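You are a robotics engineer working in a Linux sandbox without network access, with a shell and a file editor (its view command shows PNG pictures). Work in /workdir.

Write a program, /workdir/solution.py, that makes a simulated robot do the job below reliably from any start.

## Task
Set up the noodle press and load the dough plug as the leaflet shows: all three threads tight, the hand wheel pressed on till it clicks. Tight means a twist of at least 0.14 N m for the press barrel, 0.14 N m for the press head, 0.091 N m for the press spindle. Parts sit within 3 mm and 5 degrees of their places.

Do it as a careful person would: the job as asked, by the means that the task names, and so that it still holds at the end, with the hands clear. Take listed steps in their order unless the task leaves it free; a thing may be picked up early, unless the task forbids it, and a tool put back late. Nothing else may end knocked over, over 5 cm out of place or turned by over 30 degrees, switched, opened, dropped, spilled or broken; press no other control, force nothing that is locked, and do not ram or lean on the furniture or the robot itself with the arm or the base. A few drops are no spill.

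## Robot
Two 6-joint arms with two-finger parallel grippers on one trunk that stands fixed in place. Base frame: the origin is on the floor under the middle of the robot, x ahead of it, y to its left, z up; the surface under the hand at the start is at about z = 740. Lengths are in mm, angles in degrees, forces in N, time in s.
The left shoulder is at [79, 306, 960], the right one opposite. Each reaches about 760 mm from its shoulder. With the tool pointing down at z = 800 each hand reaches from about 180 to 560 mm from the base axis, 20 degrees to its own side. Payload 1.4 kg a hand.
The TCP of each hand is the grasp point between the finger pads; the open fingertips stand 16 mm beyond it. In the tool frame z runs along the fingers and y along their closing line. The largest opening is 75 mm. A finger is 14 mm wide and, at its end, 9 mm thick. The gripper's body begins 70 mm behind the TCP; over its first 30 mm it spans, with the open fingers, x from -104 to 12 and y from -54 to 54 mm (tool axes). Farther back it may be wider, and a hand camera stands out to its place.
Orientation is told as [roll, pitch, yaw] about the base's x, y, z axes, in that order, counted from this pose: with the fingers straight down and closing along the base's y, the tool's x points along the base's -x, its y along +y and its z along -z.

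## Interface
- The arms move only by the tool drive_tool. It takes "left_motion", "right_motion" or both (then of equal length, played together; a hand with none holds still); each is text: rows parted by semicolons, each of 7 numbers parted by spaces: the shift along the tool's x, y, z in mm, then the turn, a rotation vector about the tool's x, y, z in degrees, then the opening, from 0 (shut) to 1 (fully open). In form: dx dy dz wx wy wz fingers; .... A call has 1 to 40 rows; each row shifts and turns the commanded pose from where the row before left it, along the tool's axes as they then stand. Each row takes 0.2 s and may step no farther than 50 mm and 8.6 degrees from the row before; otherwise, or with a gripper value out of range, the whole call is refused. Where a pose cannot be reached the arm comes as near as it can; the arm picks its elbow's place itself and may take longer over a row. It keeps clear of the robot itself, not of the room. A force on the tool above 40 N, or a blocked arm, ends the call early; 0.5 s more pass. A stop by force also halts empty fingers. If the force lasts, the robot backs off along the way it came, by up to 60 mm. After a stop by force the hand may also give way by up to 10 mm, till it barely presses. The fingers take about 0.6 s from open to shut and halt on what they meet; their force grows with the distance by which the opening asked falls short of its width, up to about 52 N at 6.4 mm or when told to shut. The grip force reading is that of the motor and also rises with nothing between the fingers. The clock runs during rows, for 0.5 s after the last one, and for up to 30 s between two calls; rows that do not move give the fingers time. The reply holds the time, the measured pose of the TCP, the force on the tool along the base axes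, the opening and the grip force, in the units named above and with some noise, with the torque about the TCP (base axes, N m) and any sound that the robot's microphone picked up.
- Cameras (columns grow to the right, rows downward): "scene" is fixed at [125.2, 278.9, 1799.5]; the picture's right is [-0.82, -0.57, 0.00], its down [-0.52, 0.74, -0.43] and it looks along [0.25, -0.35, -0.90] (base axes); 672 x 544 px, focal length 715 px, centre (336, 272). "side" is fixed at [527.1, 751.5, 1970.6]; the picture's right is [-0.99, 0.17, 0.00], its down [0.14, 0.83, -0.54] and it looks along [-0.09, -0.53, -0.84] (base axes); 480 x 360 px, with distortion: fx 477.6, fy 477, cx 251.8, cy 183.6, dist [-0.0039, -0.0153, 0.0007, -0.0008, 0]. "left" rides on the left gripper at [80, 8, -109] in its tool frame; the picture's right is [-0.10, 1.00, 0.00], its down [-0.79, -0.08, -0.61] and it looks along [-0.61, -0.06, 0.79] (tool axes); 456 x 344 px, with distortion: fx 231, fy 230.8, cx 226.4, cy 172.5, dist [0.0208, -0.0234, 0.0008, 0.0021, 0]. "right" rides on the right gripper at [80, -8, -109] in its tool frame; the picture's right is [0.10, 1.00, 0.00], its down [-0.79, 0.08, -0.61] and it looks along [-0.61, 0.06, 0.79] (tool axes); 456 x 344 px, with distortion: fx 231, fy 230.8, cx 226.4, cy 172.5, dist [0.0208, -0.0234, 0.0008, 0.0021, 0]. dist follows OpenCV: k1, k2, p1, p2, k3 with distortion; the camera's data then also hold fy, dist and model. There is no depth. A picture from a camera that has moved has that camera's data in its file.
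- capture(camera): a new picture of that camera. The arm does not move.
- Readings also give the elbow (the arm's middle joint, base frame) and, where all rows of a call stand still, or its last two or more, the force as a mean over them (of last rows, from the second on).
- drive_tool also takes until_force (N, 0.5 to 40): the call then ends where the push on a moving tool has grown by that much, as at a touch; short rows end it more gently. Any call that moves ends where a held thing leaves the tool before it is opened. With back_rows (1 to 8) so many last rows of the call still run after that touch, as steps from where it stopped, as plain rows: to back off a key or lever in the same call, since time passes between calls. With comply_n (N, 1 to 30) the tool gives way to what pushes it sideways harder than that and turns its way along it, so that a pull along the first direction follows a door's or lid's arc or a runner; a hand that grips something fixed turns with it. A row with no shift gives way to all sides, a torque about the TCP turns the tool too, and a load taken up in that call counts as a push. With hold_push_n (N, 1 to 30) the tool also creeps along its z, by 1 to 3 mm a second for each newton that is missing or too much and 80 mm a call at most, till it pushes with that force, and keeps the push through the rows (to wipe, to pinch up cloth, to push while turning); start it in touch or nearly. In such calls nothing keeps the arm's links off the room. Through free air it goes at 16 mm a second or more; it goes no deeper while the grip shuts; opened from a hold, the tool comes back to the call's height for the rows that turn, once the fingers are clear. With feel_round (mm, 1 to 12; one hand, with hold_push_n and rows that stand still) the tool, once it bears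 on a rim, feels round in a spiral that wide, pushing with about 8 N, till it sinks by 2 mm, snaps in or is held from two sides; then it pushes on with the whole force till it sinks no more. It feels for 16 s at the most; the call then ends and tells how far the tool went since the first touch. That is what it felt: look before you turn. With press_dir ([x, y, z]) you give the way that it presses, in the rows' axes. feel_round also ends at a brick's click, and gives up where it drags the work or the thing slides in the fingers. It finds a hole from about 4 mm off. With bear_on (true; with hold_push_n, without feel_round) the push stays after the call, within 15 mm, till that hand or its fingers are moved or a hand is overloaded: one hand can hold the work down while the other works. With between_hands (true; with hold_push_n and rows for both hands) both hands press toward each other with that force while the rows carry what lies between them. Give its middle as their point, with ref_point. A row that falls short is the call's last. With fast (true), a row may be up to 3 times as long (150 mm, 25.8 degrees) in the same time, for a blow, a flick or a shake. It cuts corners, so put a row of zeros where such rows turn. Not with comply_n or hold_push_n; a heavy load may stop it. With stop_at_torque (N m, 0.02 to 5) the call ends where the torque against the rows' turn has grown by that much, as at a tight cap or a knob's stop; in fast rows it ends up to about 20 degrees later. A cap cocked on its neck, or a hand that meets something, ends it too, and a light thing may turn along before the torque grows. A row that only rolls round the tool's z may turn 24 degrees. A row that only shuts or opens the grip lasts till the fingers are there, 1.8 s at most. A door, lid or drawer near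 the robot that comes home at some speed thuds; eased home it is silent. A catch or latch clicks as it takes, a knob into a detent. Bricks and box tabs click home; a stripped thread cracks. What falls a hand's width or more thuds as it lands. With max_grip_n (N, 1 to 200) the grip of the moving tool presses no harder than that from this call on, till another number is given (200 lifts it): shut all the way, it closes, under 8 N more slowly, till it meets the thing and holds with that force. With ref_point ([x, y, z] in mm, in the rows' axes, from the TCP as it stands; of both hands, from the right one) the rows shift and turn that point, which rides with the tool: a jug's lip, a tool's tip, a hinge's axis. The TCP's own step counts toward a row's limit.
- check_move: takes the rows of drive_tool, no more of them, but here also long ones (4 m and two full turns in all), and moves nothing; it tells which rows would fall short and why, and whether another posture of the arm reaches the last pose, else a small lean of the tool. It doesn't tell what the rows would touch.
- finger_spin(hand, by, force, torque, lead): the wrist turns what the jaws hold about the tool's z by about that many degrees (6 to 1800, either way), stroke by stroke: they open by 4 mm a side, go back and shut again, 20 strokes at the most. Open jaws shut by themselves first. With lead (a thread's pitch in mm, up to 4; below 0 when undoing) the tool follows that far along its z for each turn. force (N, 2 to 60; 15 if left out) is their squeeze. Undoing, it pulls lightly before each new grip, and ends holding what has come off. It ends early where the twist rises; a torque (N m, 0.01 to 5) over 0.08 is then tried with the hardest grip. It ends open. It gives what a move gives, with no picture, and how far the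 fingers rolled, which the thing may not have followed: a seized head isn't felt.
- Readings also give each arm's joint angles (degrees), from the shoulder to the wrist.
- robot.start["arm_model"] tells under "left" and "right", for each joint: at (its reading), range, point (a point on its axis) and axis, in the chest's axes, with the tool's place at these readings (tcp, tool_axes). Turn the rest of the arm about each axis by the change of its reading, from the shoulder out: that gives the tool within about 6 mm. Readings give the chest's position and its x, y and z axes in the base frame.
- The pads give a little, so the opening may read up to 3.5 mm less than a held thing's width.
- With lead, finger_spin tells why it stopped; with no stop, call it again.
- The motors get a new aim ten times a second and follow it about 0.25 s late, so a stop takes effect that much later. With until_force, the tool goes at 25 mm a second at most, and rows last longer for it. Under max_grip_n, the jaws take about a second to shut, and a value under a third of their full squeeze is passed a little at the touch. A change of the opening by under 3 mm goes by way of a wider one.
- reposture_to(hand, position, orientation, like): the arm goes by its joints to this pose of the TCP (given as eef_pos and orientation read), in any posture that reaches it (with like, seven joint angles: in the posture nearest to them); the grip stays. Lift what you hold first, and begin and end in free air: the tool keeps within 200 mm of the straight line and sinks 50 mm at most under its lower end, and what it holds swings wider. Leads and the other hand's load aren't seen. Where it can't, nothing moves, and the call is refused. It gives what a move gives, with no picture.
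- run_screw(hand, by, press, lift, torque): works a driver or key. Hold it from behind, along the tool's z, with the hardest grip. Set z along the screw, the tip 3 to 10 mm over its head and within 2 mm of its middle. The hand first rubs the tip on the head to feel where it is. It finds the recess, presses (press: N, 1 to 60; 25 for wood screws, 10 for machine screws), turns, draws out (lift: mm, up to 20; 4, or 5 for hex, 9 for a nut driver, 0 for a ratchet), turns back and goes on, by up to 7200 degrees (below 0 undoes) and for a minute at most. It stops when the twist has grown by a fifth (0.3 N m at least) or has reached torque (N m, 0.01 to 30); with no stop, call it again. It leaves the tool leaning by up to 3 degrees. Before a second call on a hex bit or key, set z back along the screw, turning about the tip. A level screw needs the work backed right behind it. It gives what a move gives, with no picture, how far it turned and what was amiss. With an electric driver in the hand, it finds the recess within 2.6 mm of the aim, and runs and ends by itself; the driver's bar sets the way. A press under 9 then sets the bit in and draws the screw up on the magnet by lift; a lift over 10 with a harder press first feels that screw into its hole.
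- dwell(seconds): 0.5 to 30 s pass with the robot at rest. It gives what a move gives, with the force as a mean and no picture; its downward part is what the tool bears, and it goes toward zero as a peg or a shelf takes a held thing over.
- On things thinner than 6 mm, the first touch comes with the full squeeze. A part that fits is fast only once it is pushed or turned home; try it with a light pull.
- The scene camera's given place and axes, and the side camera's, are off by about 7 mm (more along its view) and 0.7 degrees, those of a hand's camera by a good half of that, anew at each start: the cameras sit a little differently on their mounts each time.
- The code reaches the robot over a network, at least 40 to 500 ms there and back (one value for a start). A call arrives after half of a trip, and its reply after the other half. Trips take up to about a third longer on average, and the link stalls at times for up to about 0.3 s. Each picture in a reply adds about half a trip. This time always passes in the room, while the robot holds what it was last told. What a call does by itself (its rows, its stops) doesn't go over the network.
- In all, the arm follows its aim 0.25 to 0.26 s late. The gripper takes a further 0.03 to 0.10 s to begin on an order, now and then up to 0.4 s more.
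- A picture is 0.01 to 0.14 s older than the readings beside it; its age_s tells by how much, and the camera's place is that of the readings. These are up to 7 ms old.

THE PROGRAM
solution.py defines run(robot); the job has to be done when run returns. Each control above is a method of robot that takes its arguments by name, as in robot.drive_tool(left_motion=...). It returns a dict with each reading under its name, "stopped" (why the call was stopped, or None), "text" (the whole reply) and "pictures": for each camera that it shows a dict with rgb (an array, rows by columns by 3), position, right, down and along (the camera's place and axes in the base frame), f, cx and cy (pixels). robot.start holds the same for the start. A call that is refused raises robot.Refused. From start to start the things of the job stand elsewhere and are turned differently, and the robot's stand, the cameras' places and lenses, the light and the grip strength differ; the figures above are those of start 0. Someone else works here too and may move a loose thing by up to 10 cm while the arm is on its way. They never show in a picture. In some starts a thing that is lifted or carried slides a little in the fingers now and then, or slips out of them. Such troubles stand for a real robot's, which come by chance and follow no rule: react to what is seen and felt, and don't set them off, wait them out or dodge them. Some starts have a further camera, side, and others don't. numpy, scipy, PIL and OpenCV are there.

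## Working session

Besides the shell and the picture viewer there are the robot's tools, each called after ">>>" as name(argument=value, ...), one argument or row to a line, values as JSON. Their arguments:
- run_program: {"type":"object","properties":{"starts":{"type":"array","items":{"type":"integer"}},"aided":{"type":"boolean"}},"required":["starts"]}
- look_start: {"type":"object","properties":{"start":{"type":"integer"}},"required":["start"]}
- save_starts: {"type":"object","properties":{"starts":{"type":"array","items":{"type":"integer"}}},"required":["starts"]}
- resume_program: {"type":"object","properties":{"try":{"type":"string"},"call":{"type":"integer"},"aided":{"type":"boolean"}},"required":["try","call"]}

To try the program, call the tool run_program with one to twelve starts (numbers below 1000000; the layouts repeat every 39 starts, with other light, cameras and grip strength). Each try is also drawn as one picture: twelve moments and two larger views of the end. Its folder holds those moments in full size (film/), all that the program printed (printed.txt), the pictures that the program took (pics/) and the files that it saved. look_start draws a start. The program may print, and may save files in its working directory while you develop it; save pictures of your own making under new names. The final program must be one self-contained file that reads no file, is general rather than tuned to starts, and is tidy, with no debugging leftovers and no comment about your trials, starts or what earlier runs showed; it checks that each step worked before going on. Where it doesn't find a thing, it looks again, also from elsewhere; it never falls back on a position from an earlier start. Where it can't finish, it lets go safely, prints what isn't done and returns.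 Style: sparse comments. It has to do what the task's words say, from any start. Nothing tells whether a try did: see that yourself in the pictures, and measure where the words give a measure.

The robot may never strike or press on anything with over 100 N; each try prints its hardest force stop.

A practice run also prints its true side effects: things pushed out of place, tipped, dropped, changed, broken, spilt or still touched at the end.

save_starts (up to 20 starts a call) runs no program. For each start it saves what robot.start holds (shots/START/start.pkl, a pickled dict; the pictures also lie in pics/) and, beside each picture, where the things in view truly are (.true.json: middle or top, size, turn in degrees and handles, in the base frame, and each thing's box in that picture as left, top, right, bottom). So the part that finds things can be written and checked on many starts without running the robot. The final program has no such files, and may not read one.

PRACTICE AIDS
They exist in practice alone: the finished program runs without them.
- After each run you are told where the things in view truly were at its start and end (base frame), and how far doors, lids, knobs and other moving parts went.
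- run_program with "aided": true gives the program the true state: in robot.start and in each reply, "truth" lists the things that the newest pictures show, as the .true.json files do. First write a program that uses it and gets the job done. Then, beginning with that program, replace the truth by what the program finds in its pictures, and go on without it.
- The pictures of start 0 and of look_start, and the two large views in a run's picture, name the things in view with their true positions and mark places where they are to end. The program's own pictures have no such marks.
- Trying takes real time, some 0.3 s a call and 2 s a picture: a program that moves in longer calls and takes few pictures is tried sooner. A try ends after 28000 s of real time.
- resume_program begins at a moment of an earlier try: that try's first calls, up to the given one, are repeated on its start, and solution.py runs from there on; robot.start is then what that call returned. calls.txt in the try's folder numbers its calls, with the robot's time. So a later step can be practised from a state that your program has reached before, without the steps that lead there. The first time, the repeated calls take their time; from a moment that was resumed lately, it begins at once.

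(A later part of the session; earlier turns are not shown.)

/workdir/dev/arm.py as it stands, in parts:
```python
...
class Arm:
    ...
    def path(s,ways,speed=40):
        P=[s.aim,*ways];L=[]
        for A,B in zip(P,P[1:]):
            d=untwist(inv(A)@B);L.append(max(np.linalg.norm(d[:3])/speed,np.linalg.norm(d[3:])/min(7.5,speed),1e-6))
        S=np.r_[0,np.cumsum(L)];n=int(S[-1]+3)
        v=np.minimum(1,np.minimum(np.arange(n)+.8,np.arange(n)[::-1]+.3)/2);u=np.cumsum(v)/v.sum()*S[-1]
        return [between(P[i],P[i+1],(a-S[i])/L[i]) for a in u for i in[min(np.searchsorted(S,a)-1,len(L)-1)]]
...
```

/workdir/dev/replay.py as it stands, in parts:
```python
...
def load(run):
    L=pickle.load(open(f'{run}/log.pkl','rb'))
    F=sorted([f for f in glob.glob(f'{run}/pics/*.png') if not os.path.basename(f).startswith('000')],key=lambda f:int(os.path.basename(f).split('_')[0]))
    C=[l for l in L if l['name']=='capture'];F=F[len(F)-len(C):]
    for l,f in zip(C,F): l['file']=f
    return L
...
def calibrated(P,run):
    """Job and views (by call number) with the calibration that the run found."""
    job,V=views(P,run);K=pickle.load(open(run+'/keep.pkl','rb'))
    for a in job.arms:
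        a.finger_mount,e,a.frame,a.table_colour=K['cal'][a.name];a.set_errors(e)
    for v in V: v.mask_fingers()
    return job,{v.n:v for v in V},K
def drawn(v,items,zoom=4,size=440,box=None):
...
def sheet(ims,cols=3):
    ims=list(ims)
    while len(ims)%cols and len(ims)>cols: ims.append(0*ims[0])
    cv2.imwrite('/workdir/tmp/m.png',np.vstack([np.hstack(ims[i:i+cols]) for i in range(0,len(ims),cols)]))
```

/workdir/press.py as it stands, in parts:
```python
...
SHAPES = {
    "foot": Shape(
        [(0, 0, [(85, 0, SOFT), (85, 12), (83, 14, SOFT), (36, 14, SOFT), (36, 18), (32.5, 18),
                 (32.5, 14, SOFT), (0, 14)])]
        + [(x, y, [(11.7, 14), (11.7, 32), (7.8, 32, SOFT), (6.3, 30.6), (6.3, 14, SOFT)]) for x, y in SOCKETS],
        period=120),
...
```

```bash
cd /workdir; cat src/h_job.py; cat dev/hook.py dev/trace.py dev/wraps.py dev/replay.py dev/ed.py dev/fake.py tmp/plan.py tmp/cal.py
```

```text
# Handling

PAD = shift(z=9)
GRIPPED = certainty(1.2, 0.4, 1.2, 0.5, 1.5, 0.7)
SLIPPED = certainty(4, 0.5, 5, 0.7, 9, 1)
PINCHED = certainty(4, 1.5, 4, 8, 8, 8)
SEATED = certainty(2, 2, 2, 3, 3, 4)


class Job:
    def __init__(self, robot):
        self.link, self.scene = Link(robot), Scene()
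        self.arms = [Arm(self.link, "right"), Arm(self.link, "left")]
        self.eyes = Eyes(self.scene, self.arms)

    def one(self, kind):
        if not self.scene.all(kind):
            raise Trouble(f"the {kind} was not found")
        return self.scene.all(kind)[0]

    def seat(self, step, socket):
        guide = upright(self.one(step.guide).place)
        return guide @ shift(*(SOCKETS[socket] if step.kind == "leg" else (0, 0)), step.seat - SEATS[step.guide])

    def berth(self, step, socket):
        return Berth(shift(z=step.depth - step.seat) @ self.seat(step, socket), step.entry - step.depth,
                     120 if step.kind == "cradle" else 0, step.pitch > 0)

    def pick(self, step, thing, berth):
        """Takes a thing with a grasp that suits the berth. Gives the arm that holds it."""
        for _ in range(5):
            plan = plan_transfer(self.scene, self.arms, step, thing, berth)
            if plan.arm is None:
                raise Trouble(f"the {thing.kind} is out of reach")
            arm, planned, opening = plan.arm, thing.place, step.width + FINGER_PLAY
            self.eyes.take(arm)
            self.scene.travel(arm, arm.reach(planned @ plan.grasp @ shift(z=-step.clearance - HOVER)), opening)
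            view = arm.look()
            if not self.eyes.locate(view, thing) or apart(thing.place, planned) > 12:
                continue
            self.eyes.watch(view, thing.place)
            seen = thing.place
            arm.glide(upright(seen) @ plan.grasp @ shift(z=6 - step.clearance))
            arm.settle(1.2)
            if not self.eyes.locate(arm.look(), thing) or apart(thing.place, seen) > 3:
                continue
            tool = upright(thing.place) @ plan.grasp
            if self.scene.gauge(arm, opening, thing)(arm.reach(tool)) < 1.5:
                continue
            arm.glide(tool, 10)
            arm.trim(1.6)
            if self.grab(arm, step, thing):
                return arm
        raise Trouble(f"the {thing.kind} could not be picked up")

    def grab(self, arm, step, thing):
        opening = arm.opening
        if abs(arm.shut(step.force) + 1.2 - step.width) > 3.5:
            arm.open(opening)
            arm.back_off(step.clearance)
            return False
        hold = inv(arm.tool()) @ upright(thing.place)
        hold = shift(y=-apply(hold, step.pinch(inv(hold)))[1]) @ hold
        arm.load, arm.hold, arm.first_hold, thing.carrier = thing, hold, hold, None
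        arm.rise(LIFT, 8)
        self.inspect_load(arm.look())
        return True

    def inspect_load(self, view):
        """Measures how the thing lies in the fingers."""
        arm, thing = view.arm, view.arm.load
        tool, is_dish = arm.tool(view.joints), thing.kind == "dish"

        def fit_from(start, information):
            prior = hinged(information, inv(PAD) @ arm.first_hold)
            return self.eyes.fit(view, thing, tool @ arm.first_hold, prior, tool @ start)

        fit = fit_from(arm.hold, PINCHED if is_dish else GRIPPED)
        if fit.merit() < GOOD_FIT + 0.06:
            starts = [tool_drop @ PAD @ ry(swing) @ rx(roll) @ inv(PAD) @ arm.hold
                      for tool_drop in (inv(tool) @ shift(z=-drop) @ tool for drop in (0, 4, 8))
                      for swing in (0, -7, 7, -15, 15) for roll in ((0, -6, 6) if is_dish else (0,))]
            slipped = max((fit_from(start, PINCHED if is_dish else SLIPPED) for start in starts), key=Fit.merit)
            if slipped.merit() > max(fit.merit() + 0.04, GOOD_FIT):
                fit, arm.first_hold = slipped, arm.mount @ slipped.pose
        if fit.merit() > FAIR_FIT:
            arm.hold = arm.mount @ fit.pose
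            thing.place = view.pose @ fit.pose

    def line_up(self, arm, step, berth_of, guide):
        """Brings the load to just over its berth. Gives its yaw there and the range for screwing."""
        for _ in range(4):
            berth = berth_of()
            gap = self.scene.gauge(arm, step.width + FINGER_PLAY, arm.load)
            cost, yaw, span = approach(arm, gap, step, berth, arm.hold, 0)
            if np.isinf(cost):
                raise Trouble(f"the {step.kind} cannot be brought to its place")
            self.scene.travel(arm, arm.reach(shift(z=berth.entry + HOVER) @ berth.place @ rz(yaw) @ inv(arm.hold)))
            for _ in range(3):
                arm.settle(1.0)
                view = arm.look()
                self.inspect_load(view)
                if guide and (not self.eyes.locate(view, guide) or apart(berth_of().place, berth.place) > 10):
                    break
                over = shift(z=berth.entry + HOVER) @ berth_of().place @ rz(yaw)
                if norm(untwist(inv(over) @ arm.load.place) * [1, 1, 0.4, 1, 1, 1]) < 2.5:
                    return yaw, span
                arm.glide(over @ inv(arm.hold), 8)
        raise Trouble(f"the {step.kind} could not be lined up")

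    def sink(self, arm, tool, entry, slack):
        """Lowers the tool to a pose in short steps, and feels round more widely wherever it gets stuck."""
        arm.glide(shift(z=entry + 3) @ tool, 5)
        arm.trim(0.6)
        above, stuck = entry + 3, 0
        while stuck < 6:
            goal = max(above - (2 if stuck else 7), 0)
            self.feel_round(arm, shift(z=goal) @ tool, 1 + 0.7 * stuck, (1.5 + stuck) * (stuck > 0 or goal == 0))
            before, above = above, arm.tool()[2, 3] - tool[2, 3]
            if above < (slack if stuck else min(slack, 1.5)) and goal == 0 or stuck > 1 and above < slack:
                return True
            stuck = stuck + 1 if before - above < 2.5 else 0
        return False

    def feel_round(self, arm, tool, radius, force):
        """Circles with the tool while it sinks to a pose and presses down."""
        count = int(8 + 3 * radius)
        drop, push = (tool - arm.tool(arm.aim))[2, 3], arm.push(force)
        rows = []
        for i, share in enumerate(np.linspace(0, 1, count + 1)[1:]):
            x, y = np.interp(share, [0, 0.25, 0.7, 0.9], [0.3, radius, radius, 0]) * np.array(cos_sin(65 * i))
            rows.append(arm.reach(shift(x, y, -drop * max(1 - 1.3 * share, 0)) @ tool) + push)
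        arm.follow(rows)
        arm.aim = arm.aim - push

    def twist_reading(self, arm):
        return arm.read("torque")[2]

    def screw(self, arm, step, berth, yaw, span):
        """Turns the part in, stroke by stroke, till it is tight."""
        first, last = span
        full = 360 * (step.depth - step.seat) / step.pitch
        done, idle = 0.0, []

        def tool(angle, turned):
            return shift(z=-step.pitch * min(turned, full) / 360) @ berth.place @ rz(angle) @ inv(arm.hold)

        def advance(angle, pace, push=0.0, **options):
            nonlocal yaw, done
            extra = arm.push(push)
            stopped = arm.play([arm.reach(tool(a, done + yaw - a)) + extra
                                for a in np.linspace(yaw, angle, int(abs(yaw - angle) / pace) + 2)[1:]], **options)
            if stopped and "torque" not in stopped:
                raise Trouble(f"the {arm.name} arm {stopped}")
            if stopped:
                angle = yaw + heading(inv(berth.place @ rz(yaw)) @ arm.tool() @ arm.hold @ rz((yaw - angle) / 2))\
                    - (yaw - angle) / 2
            done, yaw = done + yaw - angle, angle
            return stopped

        thing = arm.load
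        while done < full + 540:
            if advance(last, 7, 2.5 if done < 200 else 0, stop_at_torque=0.2):
                level = np.median(idle or [0.08])
                for _ in range(8):
                    advance(yaw - 2, 2)
                    if self.twist_reading(arm) > level + step.torque:
                        advance(yaw + 5, 2)
                        return done
                    if yaw < last - 4:
                        break
                if yaw > last + 15:
                    continue
            else:
                idle.append(self.twist_reading(arm))
            arm.open(step.width + 10)
            arm.follow(arm.paced([arm.reach(tool(a, done)) for a in np.linspace(yaw, first, 25)], 40))
            arm.trim(1.2)
            yaw = first
            if abs(arm.shut(step.force) + 1.2 - step.width) > 3.5:
                raise Trouble(f"the {step.kind} was lost while it was screwed in")
            arm.load = thing
        raise Trouble(f"the {step.kind} did not get tight")

    def snap(self, arm, tool):
        """Presses the wheel on till it clicks."""
        for force in (6, 10, 14, 18):
            if "snap" in self.link.heard:
                return True
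            self.feel_round(arm, shift(z=max(arm.tool()[2, 3] - tool[2, 3] - 2, 0)) @ tool, 1.0, force)
        return "snap" in self.link.heard

    def let_go(self, arm, step):
        arm.bias = arm.bias / 2
        arm.follow([arm.joints()] * 2)
        arm.open(step.width + FINGER_PLAY)
        arm.back_off(step.clearance)

    def put(self, arm, step, berth_of, guide):
        thing = arm.load
        for _ in range(4):
            yaw, span = self.line_up(arm, step, berth_of, guide)
            berth = berth_of()
            tool = berth.place @ rz(yaw) @ inv(arm.hold)
            self.link.heard = ""
            if step.kind == "wheel" and guide:
                self.sink(arm, shift(z=4) @ tool, berth.entry - 4, 2.5)
                inside = self.snap(arm, tool)
            else:
                inside = self.sink(arm, tool, berth.entry, step.slack)
            if inside:
                if span:
                    self.feel_round(arm, tool, 2, 3)
                    self.screw(arm, step, berth, yaw, span)
                thing.place = upright(berth.place) @ rz(heading(inv(berth.place) @ arm.tool() @ arm.hold))
                self.let_go(arm, step)
                return
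            arm.glide(shift(z=berth.entry + HOVER) @ tool, 5)
        raise Trouble(f"the {step.kind} did not go in")

    def check(self, arm, step, thing, socket):
        view = arm.look()
        seat = self.seat(step, socket)
        thing.place = seat @ rz(heading(inv(seat) @ thing.place))
        thing.carrier = self.one(step.guide)
        fit = self.eyes.fit(view, thing, thing.place, SEATED)
        return fit, untwist(inv(thing.place) @ view.pose @ fit.pose)

    def fit_part(self, step, thing, socket=0):
        def berth_of():
            return self.berth(step, socket)

        if plan_transfer(self.scene, self.arms, step, thing, berth_of()).cost > 12:
            halt = plan_relay(self.scene, self.arms, step, thing, berth_of(), self.eyes.bare_spots)
            if halt:
                self.put(self.pick(step, thing, halt), step, lambda: halt, None)
        arm = self.pick(step, thing, berth_of())
        self.put(arm, step, berth_of, self.one(step.guide))
        self.check(arm, step, thing, socket)

    def assemble(self):
        self.eyes.prepare()
        for step in STEPS:
            if step.kind == "leg":
                foot = self.one("foot").place
                sockets = sorted(range(3), key=lambda i: -apart(foot @ shift(*SOCKETS[i]), self.arms[1].base))
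                for leg, socket in zip(sorted(self.scene.all("leg"), key=lambda leg: leg.place[1, 3]), sockets):
                    self.fit_part(step, leg, socket)
            else:
                self.fit_part(step, self.one(step.kind))
        for arm in self.arms:
            self.scene.park(arm)


def run(robot):
    Job(robot).assemble()


# ---- development hook (not part of the final program) ----
import pickle, traceback, time
np.set_printoptions(suppress=True, precision=2, linewidth=200)
KEEP = {}
class Logged:
    def __init__(s, robot):
        s.robot, s.start, s.Refused, s.log = robot, robot.start, robot.Refused, []
        s.note('start', {}, robot.start)
    def note(s, name, k, r):
        s.log.append(dict(name=name, k=k, r={**r, 'pictures': {c: {a: b for a, b in p.items() if a != 'rgb' or name == 'start' and c in ('left', 'right')} for c, p in r.get('pictures', {}).items()}}))
    def __getattr__(s, name):
        def f(**k):
            r = getattr(s.robot, name)(**k); s.note(name, k, r); return r
        return f
_run = run
def run(robot):
    L = KEEP['robot'] = Logged(robot); t0 = time.process_time()
    try: _run(L)
    except Exception: print(traceback.format_exc()[-1200:])
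    finally:
        pickle.dump(L.log, open('log.pkl', 'wb'))
        pickle.dump({k: v for k, v in KEEP.items() if k not in ('robot', 'job')}, open('keep.pkl', 'wb'))
        print('cpu %.0f calls %d' % (time.process_time() - t0, len(L.log)))

_TF = open('trace.txt', 'w', buffering=1)
_NAMES = {'foot': 'press foot', 'dish': 'noodle dish', 'leg': 'press leg', 'cradle': 'press cradle', 'die': 'noodle die', 'plug': 'dough plug', 'piston': 'piston', 'barrel': 'press barrel', 'head': 'press head', 'spindle': 'press spindle', 'wheel': 'hand wheel', 'rack': 'pin rack', 'saucer': 'dough saucer'}
def _f(v, n=1): return '[' + ' '.join('%.*f' % (n, x) for x in np.ravel(v)) + ']'
def TR(*a):
    L = KEEP['robot'].log
    t = next(l['r']['t'] for l in reversed(L) if 't' in l['r'])
    print('%4d %6.1f' % (len(L) - 1, t), *a, file=_TF)
def _tru(thing, place=None):
    place = thing.place if place is None else place
    T = KEEP['robot'].log[-1]['r'].get('truth') or []
    T = [t for t in T if t['name'] == _NAMES[thing.kind]]
    if not T: return ''
    t = min(T, key=lambda t: norm(np.array(t['centre'][:2]) - place[:2, 3]))
    W = shift(*t['centre'][:2], t['foot_top_z'][0]) @ rz(t['yaw'])
    if thing.kind == 'cradle': W = W @ shift(0, -16.5)
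    return 'true%s t%s err%s' % (_f(W[:3, 3], 0), t['tilt'], _f(place[:3, 3] - W[:3, 3]))
def _pl(p): return '%s y%.0f l%.1f' % (_f(p[:3, 3]), heading(p), lean(p))
def _wrap(cls, name, before=None, after=None):
    old = getattr(cls, name, None)
    if old is None: return
    def f(*a, **k):
        if before:
            try: TR(name, before(*a, **k))
            except Exception as e: TR(name, 'trace?', repr(e))
        try: r = old(*a, **k)
        except Trouble as e:
            TR(name, 'TROUBLE', e); raise
        if after:
            try: s = after(r, *a, **k)
            except Exception as e: s = 'trace? ' + repr(e)
            if s is not None: TR('  ' + name, s)
        return r
    setattr(cls, name, f)
def _arm(a): return 'F%s Mz%.2f w%.1f z%.1f' % (_f(a.read('contact_force'), 0), a.read('torque')[2], a.read('grip_width'), a.tool()[2, 3])
_fit0 = Eyes.fit
_M = []
def _fit(s, view, thing, *a, **k):
    r = _fit0(s, view, thing, *a, **k); _M.append(r)
    KEEP.setdefault('fits', []).append((view.n, thing.kind, inv(view.pose) @ a[0], r.pose, r.quality, r.count, [(o.kind, inv(view.pose) @ o.place) for o in s.scene.things if o is not thing and apart(o.place, a[0]) < 200], a[1]))
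    return r
_look0 = Arm.look
def _look(a):
    v = _look0(a); v.n = len(KEEP['robot'].log) - 1; return v
Arm.look = _look
Eyes.fit = _fit
def _ms():
    s = 'q%.2f/%d' % (_M[0].quality, _M[0].count) if _M else ''
    if len(_M) > 1: s += ' best%.2f of %d' % (max(f.merit() for f in _M), len(_M))
    _M.clear(); return s
def _prep(r, e):
    KEEP['cal'] = {a.name: (a.finger_mount, a.errors, a.frame, a.table_colour) for a in e.arms}
    KEEP['things'] = [(t.kind, t.place) for t in e.scene.things]; KEEP['leaflet'] = e.scene.leaflet
    return 'cpu%.0f leaflet %s\n' % (time.process_time(), _pl(e.scene.leaflet)) + '\n'.join('      %s %s %s' % (t.kind, _pl(t.place), _tru(t)) for t in e.scene.things)
_wrap(Eyes, 'prepare', None, _prep)
_wrap(Arm, 'calibrate', None, lambda r, a, S, p: '%s n%d %s %s' % (a.name, len(S), _f(r[1], 0), _f(a.errors)))
_wrap(Eyes, 'track', None, lambda r, e, v, t, *a: '%s %s %s %s %s' % (t.kind, r, _ms(), _pl(t.place), _tru(t)))
_wrap(Job, 'fit_part', lambda j, s, t, *a: '======== ' + s.kind + ' cpu%.0f' % time.process_time())
_wrap(Job, 'grab', lambda j, a, s, t: '%s tilt%.0f q%s left%s' % (a.name, lean(a.tool() @ ry(180)), _f(a.joints(), 0), _f(untwist(inv(a.tool()) @ a.tool(a.aim)))), lambda r, j, a, s, t: '%s %s' % (r, _arm(a)))
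def _il0(j, v): _M.clear(); KEEP['h0'] = v.arm.hold
_old_il = Job.inspect_load
def _il(j, v):
    _il0(j, v); r = _old_il(j, v); t = v.arm.load
    TR('  load', r, _ms(), 'd', _f(untwist(inv(KEEP['h0']) @ v.arm.hold)), _pl(t.place), _tru(t)); return r
Job.inspect_load = _il
_wrap(Job, 'line_up', None, lambda r, j, a, *k: '%s q%s bias%s' % (r, _f(a.joints(), 0), _f(a.bias)))
_wrap(Job, 'sink', None, lambda r, j, a, tool, e, *k: '%s off%s %s %s' % (r, _f((a.tool() - tool)[:3, 3]), _arm(a), _tru(a.load, a.tool() @ a.hold)))
_wrap(Job, 'feel_round', None, lambda r, j, a, tool, rad, f: None if rad == 1 and f < 5 else 'r%.1f f%.1f %s %s %s' % (rad, f, _arm(a), _tru(a.load, a.tool() @ a.hold), j.link.heard))
_wrap(Job, 'screw', None, lambda r, j, a, *k: '%s %s' % (r, _tru(a.load)))
_wrap(Job, 'check', None, lambda r, j, a, s, t, *k: '%s %s %s' % (_ms(), _f(r[1]) if isinstance(r, tuple) else r, _tru(t)))
_wrap(Arm, 'shut', None, lambda r, a, f: '%.1f %s' % (r, _arm(a)))
_old_play = Arm.play
def _play(a, rows, opening=None, **k):
    r = _old_play(a, rows, opening, **k)
    if r or 'stop_at_torque' in k or len(rows) <= 3 and a.load and a.load.kind in ('barrel', 'head', 'spindle') and abs(a.read('torque')[2]) > .12:
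        TR('    play', len(rows), (r or '')[-60:], _arm(a), 'q5 %.0f' % a.joints()[5], 'lag%s' % _f(a.aim - a.joints()), _tru(a.load, a.tool() @ a.hold) if a.load else '')
    return r
Arm.play = _play
import pickle,glob,os,cv2,numpy as np
def load(run):
    L=pickle.load(open(f'{run}/log.pkl','rb'))
    F=sorted([f for f in glob.glob(f'{run}/pics/*.png') if not os.path.basename(f).startswith('000')],key=lambda f:int(os.path.basename(f).split('_')[0]))
    C=[l for l in L if l['name']=='capture'];F=F[len(F)-len(C):]
    for l,f in zip(C,F): l['file']=f
    return L
def reply(l):
    r=dict(l['r'])
    if 'file' in l:
        c=l['k']['camera'];r['pictures']={c:{**r['pictures'][c],'rgb':cv2.imread(l['file'])[:,:,::-1].copy()}}
    return r
class End(Exception): pass
class Replay:
    class Refused(Exception): pass
    def __init__(s,run): s.L=load(run);s.start=s.L[0]['r'];s.i=0
    def __getattr__(s,name):
        def f(**k):
            s.i+=1
            if s.i>=len(s.L) or s.L[s.i]['name']!=name: raise End(s.i)
            return reply(s.L[s.i])
        return f
def views(P,run):
    """Job and all views of a logged run, without running the program."""
    R=Replay(run);job=P.Job(R);V=[]
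    for i,l in enumerate(R.L):
        if 'left_eef_pos' in l['r']: job.link.latest=l['r']
        if 'file' in l:
            c=l['k']['camera'];a=[a for a in job.arms if a.name==c][0];v=P.View(a,reply(l)['pictures'][c]);v.truth=l['r'].get('truth');v.n=i;V.append(v)
    return job,V
def calibrated(P,run):
    """Job and views (by call number) with the calibration that the run found."""
    job,V=views(P,run);K=pickle.load(open(run+'/keep.pkl','rb'))
    for a in job.arms:
        a.finger_mount,e,a.frame,a.table_colour=K['cal'][a.name];a.set_errors(e)
    for v in V: v.mask_fingers()
    return job,{v.n:v for v in V},K
def drawn(v,items,zoom=4,size=440,box=None):
    im=cv2.resize((255*(v.rgb[:,:,::-1]/255)**.7).astype(np.uint8),None,fx=zoom,fy=zoom,interpolation=cv2.INTER_CUBIC);pts=[]
    for (shape,at),col in zip(items,[(0,0,255),(0,255,0),(255,0,0),(255,0,255),(0,255,255)]*9):
        px=v.outline(shape,at)[1];pts+=list(px)
        for u,w in px: cv2.circle(im,(int((u+.5)*zoom),int((w+.5)*zoom)),2,col,-1)
    if pts:
        c=(np.min(pts,0)+np.max(pts,0))/2;r=box or max(45,(np.max(pts,0)-np.min(pts,0)).max()/2+10);c=np.clip(c,r,None)
        im=im[int((c[1]-r)*zoom):int((c[1]+r)*zoom),int((c[0]-r)*zoom):int((c[0]+r)*zoom)]
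    im=cv2.resize(im,None,fx=size/max(im.shape),fy=size/max(im.shape),interpolation=cv2.INTER_AREA)
    out=np.zeros((size,size,3),np.uint8);out[:im.shape[0],:im.shape[1]]=im[:size,:size];cv2.putText(out,str(v.n),(5,18),0,.6,(0,255,255),2);return out
def sheet(ims,cols=3):
    ims=list(ims)
    while len(ims)%cols and len(ims)>cols: ims.append(0*ims[0])
    cv2.imwrite('/workdir/tmp/m.png',np.vstack([np.hstack(ims[i:i+cols]) for i in range(0,len(ims),cols)]))
def sub(p,a,b,n=1):
    s=open(p).read();assert s.count(a)==n,(p,a,s.count(a));open(p,'w').write(s.replace(a,b))
def between(p,a,z,b):
    s=open(p).read();i=s.index(a);j=s.index(z,i) if z else len(s);open(p,'w').write(s[:i]+b+s[j:])
"""Kinematic stand-in for dry runs: exact arm, pictures from the saved start."""
import pickle,numpy as np
from scipy.spatial.transform import Rotation as Ro
class Fake:
    class Refused(Exception): pass
    def __init__(s,P,st):
        s.P=P;s.start=pickle.load(open(f'/workdir/shots/{st}/start.pkl','rb'));s.r={k:v for k,v in s.start.items() if k!='pictures'};s.T={};s.M={};s.n=0
        for h in('left','right'):
            a,b,c=s.r[h+'_orientation'];s.T[h]=P.shift(*s.r[h+'_eef_pos'])@P.rz(c)@P.ry(b)@P.rx(a)@P.ry(180);s.M[h]=P.inv(s.T[h])@P.camera_pose(s.start['pictures'][h])
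    def drive_tool(s,**k):
        s.r=dict(s.r);s.n+=1
        for h in s.T:
            for row in k.get(h+'_motion','').split(';'):
                if not row: continue
                v=np.array(row.split(),float);assert np.linalg.norm(v[:3])<=50 and np.linalg.norm(v[3:6])<=8.6 and 0<=v[6]<=1,v
                s.T[h]=s.T[h]@s.P.twist(v[:6]);s.r['t']+=.2;s.r[h+'_grip_width']=75*v[6]
            s.r[h+'_eef_pos']=s.T[h][:3,3];s.r[h+'_orientation']=Ro.from_matrix((s.T[h]@s.P.ry(180))[:3,:3]).as_euler('xyz',degrees=True)
        s.r['t']+=.8;return s.r
    def capture(s,camera):
        C=s.T[camera]@s.M[camera]
        return {'pictures':{camera:{**s.start['pictures'][camera],'position':C[:3,3],'right':C[:3,0],'down':C[:3,1],'along':C[:3,2]}}}
    def check_move(s,**k): return {'text':''}
import sys,time;sys.path[:0]=['/workdir','/workdir/dev','/workdir/tmp']
import press as P,numpy as np,data,fake
from cal import NAMES,place
np.set_printoptions(suppress=True,precision=1,linewidth=200)
def setup(s):
    job=P.Job(fake.Fake(P,s));sc=job.scene
    seen=[];sc.leaflet=None
    for t in data.truth(s):
        k=NAMES.get(t['name'])
        if not k: continue
        W=place(t)
        if any(k==a and P.apart(W,b)<10 for a,b in seen): continue
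        seen.append((k,W))
        if k=='leaflet': sc.leaflet=W
        else: sc.add(k,W)
    if not sc.all('rack'):
        L=np.array([l.place[:2,3] for l in sc.all('leg')]);d=L[0]-L[-1]
        sc.add('rack',P.shift(*L.mean(0),740)@P.rz(P.angle_of(*d)))
    F=sc.all('foot')[0].place
    if sc.leaflet is None:
        xs=[t.place[0,3]+t.shape.radius*(t.kind!='rack') for t in sc.things if abs(t.place[1,3]-F[1,3])<200]
        sc.leaflet=P.shift(max(xs)+25,F[1,3],740)
    for l in sc.all('leg'): l.carrier=sc.all('rack')[0]
    sc.charted=True
    job.eyes.bare_spots=np.array([(x,y,60) for x in range(220,600,30) for y in range(-400,400,30) if x<sc.leaflet[0,3]-40])
    return job,[k for k,_ in seen]
def dry(s):
    job,k=setup(s);sc=job.scene;out=[]
    for a in job.arms: sc.park(a)
    todo=[]
    for step in P.STEPS:
        if step.kind=='leg':
            foot=job.one('foot').place
            sockets=sorted(range(3),key=lambda i:-P.apart(foot@P.shift(*P.SOCKETS[i]),job.arms[1].base))
            todo+=[(step,l,i) for l,i in zip(sorted(sc.all('leg'),key=lambda l:l.place[1,3]),sockets)]
        else: todo.append((step,job.one(step.kind),0))
    for step,thing,i in todo:
        t=time.time();b=job.berth(step,i);p=P.plan_transfer(sc,job.arms,step,thing,b);txt=step.kind[:4]+' '
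        legs=[b]
        if p.cost>12:
            h=P.plan_relay(sc,job.arms,step,thing,b,job.eyes.bare_spots);txt+='(%.0f)'%p.cost+('R ' if h else 'NORELAY ')
            if h: legs=[h,b]
        for b in legs:
          try:
            p=P.plan_transfer(sc,job.arms,step,thing,b);a=p.arm
            if a is None: raise P.Trouble('noplan')
            tilt=P.lean(p.grasp@P.ry(180))
            job.eyes.take(a);sc.travel(a,a.reach(thing.place@p.grasp@P.shift(z=-step.clearance-10)),step.width+15)
            a.glide(thing.place@p.grasp);a.load,a.hold=thing,P.inv(p.grasp);thing.carrier=None;a.rise(P.LIFT)
            c,yaw,span=P.approach(a,sc.gauge(a,step.width+15,thing),step,b,a.hold,0)
            sc.travel(a,a.reach(P.shift(z=b.entry+10)@b.place@P.rz(yaw)@P.inv(a.hold)))
            txt+='%s%d/%.1f%s '%(a.name[0],round(tilt),p.cost,'[%d]'%(span[0]-span[1]) if span else '')
            a.glide(b.place@P.rz(yaw)@P.inv(a.hold));a.open(step.width+15);a.back_off(step.clearance)
          except P.Trouble as e: txt+='FAIL:'+str(e)
          thing.place=b.place
          for a in job.arms: a.load=None
        thing.place=job.seat(step,i);thing.carrier=job.one(step.guide)
        if p.cost>6 or 'R' in txt or 'FAIL' in txt: out.append(txt+('T%.0f'%(time.time()-t) if time.time()-t>3 else ''))
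    print(s,job.one('foot').place[:2,3],'t%.0f'%job.link.latest['t'],'|'.join(out),flush=True)
if __name__=='__main__':
  for s in map(int,sys.argv[1:]): dry(s)
import sys,time,glob,pickle;sys.path[:0]=['/workdir','/workdir/dev']
import press as P,numpy as np,replay,cv2
np.set_printoptions(suppress=True,precision=2,linewidth=200)
RUNS=['runs/022_start5']+[f'runs/023_start{s}' for s in(17,26,70,114)]
def truthof(V):
    T={}
    for v in V:
        for t in v.truth or []: T[t['name'],tuple(np.round(np.array(t['centre'])/8))]=t
    return list(T.values())
if __name__=='__main__':
  for run in RUNS:
    job,V=replay.views(P,run);f=[t for t in truthof(V) if t['name']=='press foot'][0];out={}
    for a in job.arms:
        W=[v for v in V if v.arm is a];a.fit_mount(W[:7]);t=time.time()
        S=[(v,job.sight_foot(v)) for v in W];S=[(v,g) for v,g in S if g and g.quality>.65]
        pl=P.upright(S[-1][0].pose@S[-1][1].pose);pl[2,3]=740
        for v,g in S: g.pose=min((g.pose@P.rz(k) for k in(0,120,240)),key=lambda T:abs(P.heading(P.inv(pl)@v.pose@T)));k=None
        S=[(v,v.fit(P.SHAPES['foot'],g.pose,P.certainty(15,15,15,4,4,30),widths=(1.3,.9,.7))) for v,g in S]
        pl,sc=a.calibrate(S,pl)
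        print(run[5:],a.name,len(S),'%.1fs'%(time.time()-t),'chi',np.round(sc).astype(int),pl[:2,3]-f['centre'][:2],round((P.heading(pl)-f['yaw']-90+60)%120-60,1),a.errors[:6])
        out[a.name]=(a.finger_mount,a.errors,pl)
    pickle.dump(out,open(run+'/cal.pkl','wb'))
  ims=[]
  for v in(V[3],V[20]):
    im=(255*(v.rgb[:,:,::-1]/255)**.6).astype(np.uint8).copy();cv2.drawContours(im,cv2.findContours(v.mask,1,1)[0],-1,(0,255,0));ims.append(im)
  cv2.imwrite('tmp/m.png',np.hstack(ims))
  import collections,re
  pr=[p for r in RUNS for p in pickle.load(open(r+'/keep.pkl','rb'))['probes']]
  print(collections.Counter(re.sub(r'[-\d.]+','#',t)[:170] for _,_,t in pr))
NAMES={'press foot':'foot','noodle dish':'dish','press leg':'leg','press cradle':'cradle','noodle die':'die','dough plug':'plug','piston':'piston','press barrel':'barrel','press head':'head','press spindle':'spindle','hand wheel':'wheel','pin rack':'rack','dough saucer':'saucer','leaflet':'leaflet'}
def place(t):
    W=P.shift(*t['centre'][:2],t['foot_top_z'][0])@P.rz(t['yaw']);k=NAMES[t['name']]
    return W@P.shift(0,-16.5)@P.rz(90) if k=='cradle' else W@P.rz(90)@P.shift(-96.5) if k=='leaflet' else W@P.rz(90) if k=='foot' else W
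def loaded(run):
    job,V=replay.views(P,run);T={}
    for t in truthof(V):
        if t['name'] in NAMES: T.setdefault(NAMES[t['name']],[]).append(place(t))
    C=pickle.load(open(run+'/cal.pkl','rb'))
    for a in job.arms:
        a.finger_mount,e,pl=C[a.name];a.set_errors(e);F=T['foot'][0];k=round(P.heading(P.inv(F)@pl)/120)*120
        a.stand=F@P.rz(k)@P.inv(pl)@a.stand;W=[v for v in V if v.arm is a]
        for v in W: v.mask_fingers()
        c=P.Chart(W,(320,150*a.side-300),(520,150*a.side+300));_,col,w=c.layer(0);a.table_colour=np.exp(np.median(col[w>.01],0)/2)
    return job,V,T
```

View /workdir/start0/pics/000_scene.png

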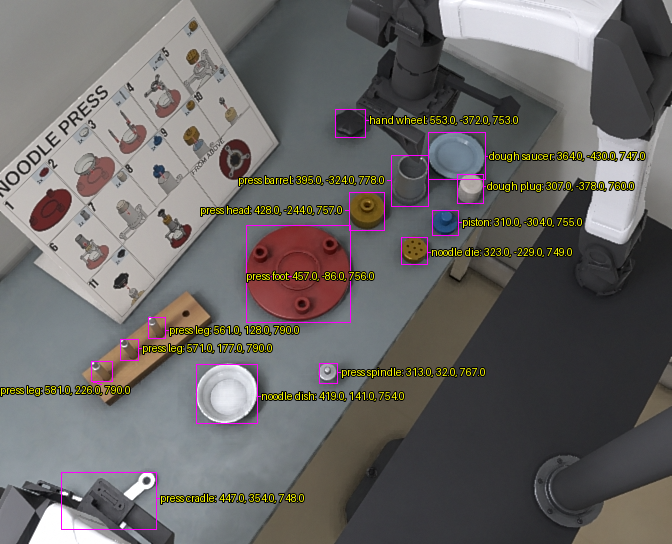

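```bash
cd /workdir; ls runs/028_start0 runs/028_start0/film | head -40; tail -25 runs/028_start0/trace.txt | cut -c1-220; echo; tail -14 runs/028_start5/trace.txt | cut -c1-220; echo; tail -32 runs/028_start3/trace.txt | cut -c1-220
```

```text
runs/028_start0:
calls.txt
film
film.png
keep.pkl
log.pkl
pics
printed.txt
solution.py
trace.txt

runs/028_start0/film:
00_0s.png
01_25s.png
02_46s.png
03_79s.png
04_100s.png
05_155s.png
06_184s.png
07_230s.png
08_275s.png
09_347s.png
10_408s.png
11_498s.png
 219  429.3   track die True q0.85/91 [328.9 -230.2 738.2] y0 l0.4 true[323 -229 740] t0 err[5.9 -1.2 -1.8]
 221  433.1 grab right tilt10 q[14 23 132 17 89 0] left[-0.2 -0.2 -0.0 0.2 -0.0 0.2]
 223  435.8   shut 41.1 F[3 1 1] Mz-0.01 w41.1 z761.9
 225  438.3   load None q0.88/48 d [-0.6 0.0 0.7 -1.0 3.8 0.0] [324.4 -230.9 772.6] y0 l4.8 true[320 -230 773] t1 err[4.4 -0.9 -0.4]
 225  438.3   grab True F[1 -0 -4] Mz-0.01 w41.1 z795.8
 231  450.4   load None q0.85/50 d [0.9 0.4 -0.6 1.2 -4.3 -0.0] [462.5 -83.8 856.5] y14 l4.5 true[457 -83 855] t4 err[5.5 -0.8 1.5]
 231  450.4   track cradle True q0.75/346 [461.1 -87.9 829.5] y13 l0.4 true[457 -86 829] t0 err[4.3 -1.7 0.5]
 236  458.2   load None q0.86/51 d [0.2 0.1 -0.2 0.1 -0.2 -0.0] [461.0 -87.0 857.1] y13 l0.1 true[457 -87 858] t1 err[4.0 0.0 -0.9]
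 236  458.2   track cradle True q0.77/359 [460.8 -87.0 829.4] y13 l0.4 true[457 -86 829] t0 err[3.9 -0.8 0.4]
 236  458.2   line_up (np.int64(0), None) q[28 46 63 64 89 1] bias[-0.0 -0.3 -0.9 0.5 0.1 -0.2]
 242  470.9   sink True off[-0.4 0.2 -1.4] F[-2 -2 -1] Mz0.02 w41.3 z862.3 true[456 -86 839] t1 err[4.2 -0.9 -0.6]
 246  475.1   check q0.88/62 [-1.9 -0.3 -0.1 0.6 0.7 -0.0] true[456 -86 837] t0 err[4.8 -1.0 0.4]
 246  475.1 fit_part ======== barrel cpu58
 248  480.0   track barrel True q0.81/294 [399.1 -326.9 740.2] y0 l0.4 true[395 -324 740] t0 err[4.1 -2.9 0.2]
 248  480.0   track head True q0.85/200 [433.5 -245.8 740.5] y0 l0.2 true[428 -244 740] t0 err[5.5 -1.8 0.5]
 248  480.0   track saucer True q0.84/84 [366.3 -432.3 736.6] y-0 l0.8 true[364 -430 740] t0 err[2.3 -2.3 -3.4]
 248  480.0   track wheel True q0.83/59 [561.3 -375.8 740.9] y39 l0.6 true[553 -372 740] t0 err[8.3 -3.8 0.9]
 252  486.4   track barrel True q0.78/294 [399.2 -326.1 740.1] y0 l0.4 true[395 -324 740] t0 err[4.2 -2.1 0.1]
 253  489.0 grab right tilt20 q[-5 20 125 17 88 -4] left[0.6 0.7 1.5 0.2 -0.2 -0.3]
 255  491.7   shut 48.3 F[-1 -1 0] Mz0.02 w48.3 z801.3
 257  494.2   load None q0.76/225 best0.77 of 16 d [0.5 0.3 -0.2 0.1 -0.5 -0.0] [388.0 -325.2 768.0] y0 l1.7 true[385 -324 766] t2 err[3.0 -1.2 2.0]
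 257  494.2   grab True F[-0 -1 -3] Mz-0.01 w48.3 z829.6
 258  497.8     play 20 ng left the tool; the commanded pose is now the measured one F[5 1 2] Mz-0.07 w16.5 z1001.7 q5 -24 lag[0.0 0.0 0.0 0.0 0.0 0.0] true[606 -286 733] t94 err[-50.0 81.9 213.0]
 258  497.8 line_up TROUBLE the right arm stopped in row 10 (right hand): the held thing left the tool; the commanded pose is now the measured one
 258  497.8 fit_part TROUBLE the right arm stopped in row 10 (right hand): the held thing left the tool; the commanded pose is now the measured one

 223  461.4   check q0.87/71 [0.9 0.2 -1.0 0.8 0.6 -0.0] true[354 15 837] t0 err[-13.7 -0.5 1.1]
 223  461.4 fit_part ======== barrel cpu55
 225  466.1   track barrel True q0.80/292 [376.9 -139.2 741.7] y0 l0.5 true[391 -137 740] t0 err[-14.1 -2.2 1.7]
 225  466.1   track foot True q0.76/240 [342.2 16.4 739.5] y-2 l0.3 true[354 15 740] t0 err[-11.8 1.4 -0.5]
 225  466.1   track head True q0.84/158 [489.6 -105.0 739.5] y0 l0.1 true[501 -103 740] t0 err[-11.4 -2.0 -0.5]
 225  466.1   track plug True q0.85/141 [428.5 -225.0 741.2] y0 l0.2 true[443 -223 740] t0 err[-14.5 -2.0 1.2]
 228  471.2   track barrel True q0.79/291 [377.0 -137.6 741.5] y0 l0.6 true[391 -137 740] t0 err[-14.0 -0.6 1.5]
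 230  475.6 grab right tilt10 q[27 30 108 29 89 -1] left[-0.4 0.2 -0.7 -0.0 -0.2 0.0]
 232  478.4   shut 48.8 F[0 -0 0] Mz-0.01 w48.8 z798.9
 234  480.9   load None q0.73/220 best0.73 of 16 d [0.5 0.6 -1.5 0.0 0.2 -0.0] [370.7 -140.3 768.3] y0 l1.8 true[386 -140 767] t2 err[-15.3 -0.3 1.3]
 234  480.9   grab True F[-0 1 -4] Mz0.01 w48.8 z827.6
 235  484.0     play 17 ng left the tool; the commanded pose is now the measured one F[7 4 2] Mz0.04 w24.7 z937.2 q5 -3 lag[0.0 0.0 0.0 0.0 0.0 0.0] true[299 -173 726] t94 err[146.2 138.8 155.8]
 235  484.0 line_up TROUBLE the right arm stopped in row 7 (right hand): the held thing left the tool; the commanded pose is now the measured one
 235  484.0 fit_part TROUBLE the right arm stopped in row 7 (right hand): the held thing left the tool; the commanded pose is now the measured one

 450  919.6 fit_part ======== wheel cpu68
 452  925.9   track wheel True q0.74/94 best0.74 of 3 [314.4 -182.8 740.3] y22 l0.2 true[324 -179 740] t0 err[-9.6 -3.8 0.3]
 452  925.9   track foot True q0.78/219 [289.2 -43.6 740.1] y59 l0.9 true[300 -40 740] t0 err[-10.8 -3.6 0.1]
 456  932.1   track wheel True q0.78/94 best0.78 of 3 [314.3 -182.9 740.6] y22 l0.7 true[324 -179 740] t0 err[-9.7 -3.9 0.6]
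 461  940.5 grab right tilt22 q[22 15 141 3 77 -23] left[6.7 0.1 3.5 0.3 1.7 0.0]
 463  942.9   shut 52.1 F[-8 -7 18] Mz0.32 w52.1 z774.2
 465  945.9   grab False F[2 -0 0] Mz-0.03 w64.2 z788.0
 467  948.1   track wheel True q0.75/92 best0.75 of 3 [311.9 -182.1 740.6] y24 l0.4 true[321 -178 740] t0 err[-9.1 -4.1 0.6]
 467  948.1   track foot True q0.78/219 [290.1 -44.0 740.3] y58 l0.7 true[300 -40 740] t0 err[-9.9 -4.0 0.3]
 471  954.8   track wheel True q0.79/94 [311.6 -182.1 741.0] y25 l0.8 true[321 -178 740] t0 err[-9.4 -4.1 1.0]
 476  963.1 grab right tilt22 q[22 15 141 4 76 -26] left[7.0 1.0 1.9 0.4 1.7 0.1]
 478  965.6   shut 52.3 F[-4 -7 17] Mz0.27 w52.3 z773.5
 480  968.9   grab False F[1 1 -1] Mz0.02 w64.2 z787.5
 482  971.0   track wheel True q0.72/94 best0.72 of 3 [309.4 -180.3 740.9] y25 l1.0 true[319 -176 740] t0 err[-9.6 -4.3 0.9]
 482  971.0   track foot True q0.80/240 [289.9 -44.4 740.5] y58 l0.6 true[300 -40 740] t0 err[-10.1 -4.4 0.5]
 486  977.2   track wheel True q0.73/94 best0.73 of 3 [309.6 -180.7 740.8] y26 l1.3 true[319 -176 740] t0 err[-9.4 -4.7 0.8]
 487  979.3 grab right tilt20 q[23 15 141 4 77 -26] left[-1.3 -0.6 0.8 0.0 -0.1 -0.3]
 489  981.9   shut 52.2 F[0 -0 0] Mz0.03 w52.2 z768.9
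 491  984.9   grab False F[1 1 -1] Mz-0.04 w64.3 z798.2
 493  987.0   track wheel True q0.73/94 best0.73 of 3 [309.7 -180.4 740.8] y25 l1.5 true[319 -176 740] t0 err[-9.3 -4.4 0.8]
 493  987.0   track foot True q0.81/239 [290.1 -44.2 740.5] y58 l0.7 true[300 -40 740] t0 err[-9.9 -4.2 0.5]
 497  993.1   track wheel True q0.75/94 best0.75 of 3 [309.3 -180.3 740.7] y26 l1.5 true[319 -176 740] t0 err[-9.7 -4.3 0.7]
 498  995.1 grab right tilt20 q[23 16 141 4 78 -26] left[-0.8 -0.8 -0.5 -0.1 -0.2 -0.1]
 500  997.5   shut 52.4 F[-0 0 2] Mz0.01 w52.4 z768.1
 502 1000.5   grab False F[-1 0 -0] Mz-0.03 w64.4 z798.3
 504 1002.6   track wheel True q0.74/94 best0.74 of 3 [308.5 -179.9 740.6] y25 l1.6 true[318 -176 740] t0 err[-9.5 -3.9 0.6]
 504 1002.6   track foot True q0.78/245 [290.1 -44.6 740.3] y58 l0.7 true[300 -40 740] t0 err[-9.9 -4.6 0.3]
 509 1010.3   track wheel True q0.71/94 best0.71 of 3 [308.6 -180.0 740.5] y26 l1.8 true[318 -176 740] t0 err[-9.4 -4.0 0.5]
 510 1012.3 grab right tilt20 q[23 15 142 4 77 -26] left[-1.0 0.3 1.5 0.2 -0.0 0.0]
 512 1014.9   shut 52.1 F[-1 -1 0] Mz0.01 w52.1 z769.0
 514 1017.9   grab False F[-0 -0 -1] Mz-0.03 w64.2 z797.1
 514 1017.9 fit_part TROUBLE the wheel could not be picked up
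```

```bash
cd /workdir; cat > tmp/w.py <<'E'
import sys;sys.path[:0]=['/workdir','/workdir/dev']
import press as P,numpy as np,replay,cv2
np.set_printoptions(suppress=True,precision=2,linewidth=200)
run='runs/028_start3'
job,V,K=replay.calibrated(P,run);L=replay.load(run)
for i in range(456,490):
    l=L[i];r=l['r']
    if l['name']=='capture': continue
    print(i,l['k'].get('right_motion','').count(';')+1,np.array(r['right_eef_pos']),np.array(r['right_contact_force']),np.array(r['right_torque']),r['right_grip_width'],r.get('heard'))
print([t for t in L[456]['r']['truth'] if 'wheel' in t['name']])
F=[f for f in K['fits'] if f[1]=='wheel']
ims=[]
for n in (452,456,471,486):
    f=max([f for f in F if f[0]==n],key=lambda f:f[4]);ims.append(replay.drawn(V[n],[(P.SHAPES['wheel'],f[3])],box=70))
ims.append(cv2.resize(V[456].rgb[:,:,::-1],(440,440)))
replay.sheet(ims)
E
python tmp/w.py; ls runs/028_start3/film
```

```text
457 6 [ 321.3 -172.9  779.9] [-3.7 -3.   6.8] [ 0.58 -0.14  0.13] 63.8 None
458 5 [ 321.  -172.   778.5] [-4.8 -7.7 12. ] [ 1.06 -0.3   0.24] 63.8 None
459 5 [ 321.2 -170.6  777.7] [-3.  -9.2 16.8] [ 1.54 -0.32  0.39] 63.8 None
460 5 [ 321.1 -170.8  777.9] [-4.3 -9.3 17.6] [ 1.66 -0.33  0.36] 63.6 None
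461 5 [ 321.5 -170.7  778. ] [ -4.5 -10.3  17.5] [ 1.76 -0.33  0.42] 63.6 None
462 1 [ 318.8 -168.3  777.5] [-7.1 -6.6 18.5] [ 1.44 -0.55  0.29] 52.1 None
463 2 [ 318.8 -168.2  777.5] [-8.1 -6.8 17.5] [ 1.48 -0.52  0.32] 52.1 None
464 1 [ 321.9 -171.3  778.2] [-5.5 -9.8 18.4] [ 1.77 -0.4   0.37] 64.1 None
465 7 [ 309.9 -187.5  790.6] [ 2.2 -0.3  0. ] [ 0.02  0.03 -0.03] 64.2 None
466 6 [ 306.9 -187.6  811. ] [-0.7  0.  -0.5] [-0.01  0.   -0.04] 64.2 None
468 5 [ 309.7 -181.5  798.2] [ 0.1 -0.2  0.6] [ 0.    0.01 -0.01] 64.2 None
469 10 [ 308.4 -182.2  796.9] [-0.6  0.2  0.3] [ 0.01 -0.01  0.  ] 64.2 None
470 5 [ 311.6 -180.8  797.4] [-1.5 -0.1  0.3] [ 0.04 -0.03 -0.03] 64.2 None
472 6 [ 319.6 -171.8  779.3] [-1.9 -2.2  3.9] [ 0.38 -0.04  0.01] 64.2 None
473 5 [ 319.4 -170.8  778.1] [-4.3 -6.  11.3] [ 1.   -0.22  0.19] 64.4 None
474 5 [ 319.4 -170.1  777.3] [-2.6 -7.7 13.5] [ 1.22 -0.22  0.18] 64.4 None
475 5 [ 319.5 -169.9  777. ] [-5.1 -8.  15.4] [ 1.55 -0.33  0.29] 64.4 None
476 5 [ 319.8 -169.9  777. ] [-3.1 -8.4 15.7] [ 1.56 -0.28  0.29] 64.4 None
477 1 [ 316.6 -167.3  776.8] [-3.9 -7.2 16.6] [ 1.35 -0.44  0.27] 52.3 None
478 2 [ 316.6 -167.3  776.8] [-3.9 -7.3 17.2] [ 1.43 -0.36  0.27] 52.3 None
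479 1 [ 320.3 -170.2  777.1] [-5.4 -8.5 17.6] [ 1.64 -0.31  0.25] 63.9 None
480 7 [ 301.6 -189.3  790. ] [ 0.9  0.8 -0.6] [0.06 0.01 0.02] 64.2 None
481 6 [ 305.9 -187.   812.2] [ 0.8  0.7 -0.7] [0.   0.01 0.  ] 64.2 None
483 5 [ 307.7 -179.5  798.4] [-1.2 -0.9  0.2] [-0.04 -0.01  0.01] 64.2 None
484 10 [ 307.1 -179.4  797.2] [ 1.6  1.1 -0.7] [-0.01  0.01  0.02] 64.2 None
485 5 [ 308.2 -180.2  797.4] [-0.3 -1.4 -0.9] [ 0.    0.01 -0.03] 64.2 None
487 6 [ 312.2 -173.3  772.4] [-1.2 -1.   0.9] [0.04 0.03 0.03] 64.2 None
488 1 [ 312.5 -173.   771.8] [-0.3 -0.3  1.4] [-0.01 -0.01  0.01] 52.2 None
489 2 [ 312.5 -173.   771.8] [ 0.4 -0.3  0.3] [-0.03  0.01  0.03] 52.2 None
[{'name': 'hand wheel', 'centre': [324.0, -179.0, 753.0], 'size': [54.0, 54.0, 27.0], 'yaw': 81.0, 'tilt': 0, 'foot_top_z': [740.0, 767.0]}]
00_0s.png
01_39s.png
02_68s.png
03_109s.png
04_174s.png
05_249s.png
06_312s.png
07_434s.png
08_547s.png
09_751s.png
10_877s.png
11_1018s.png
```

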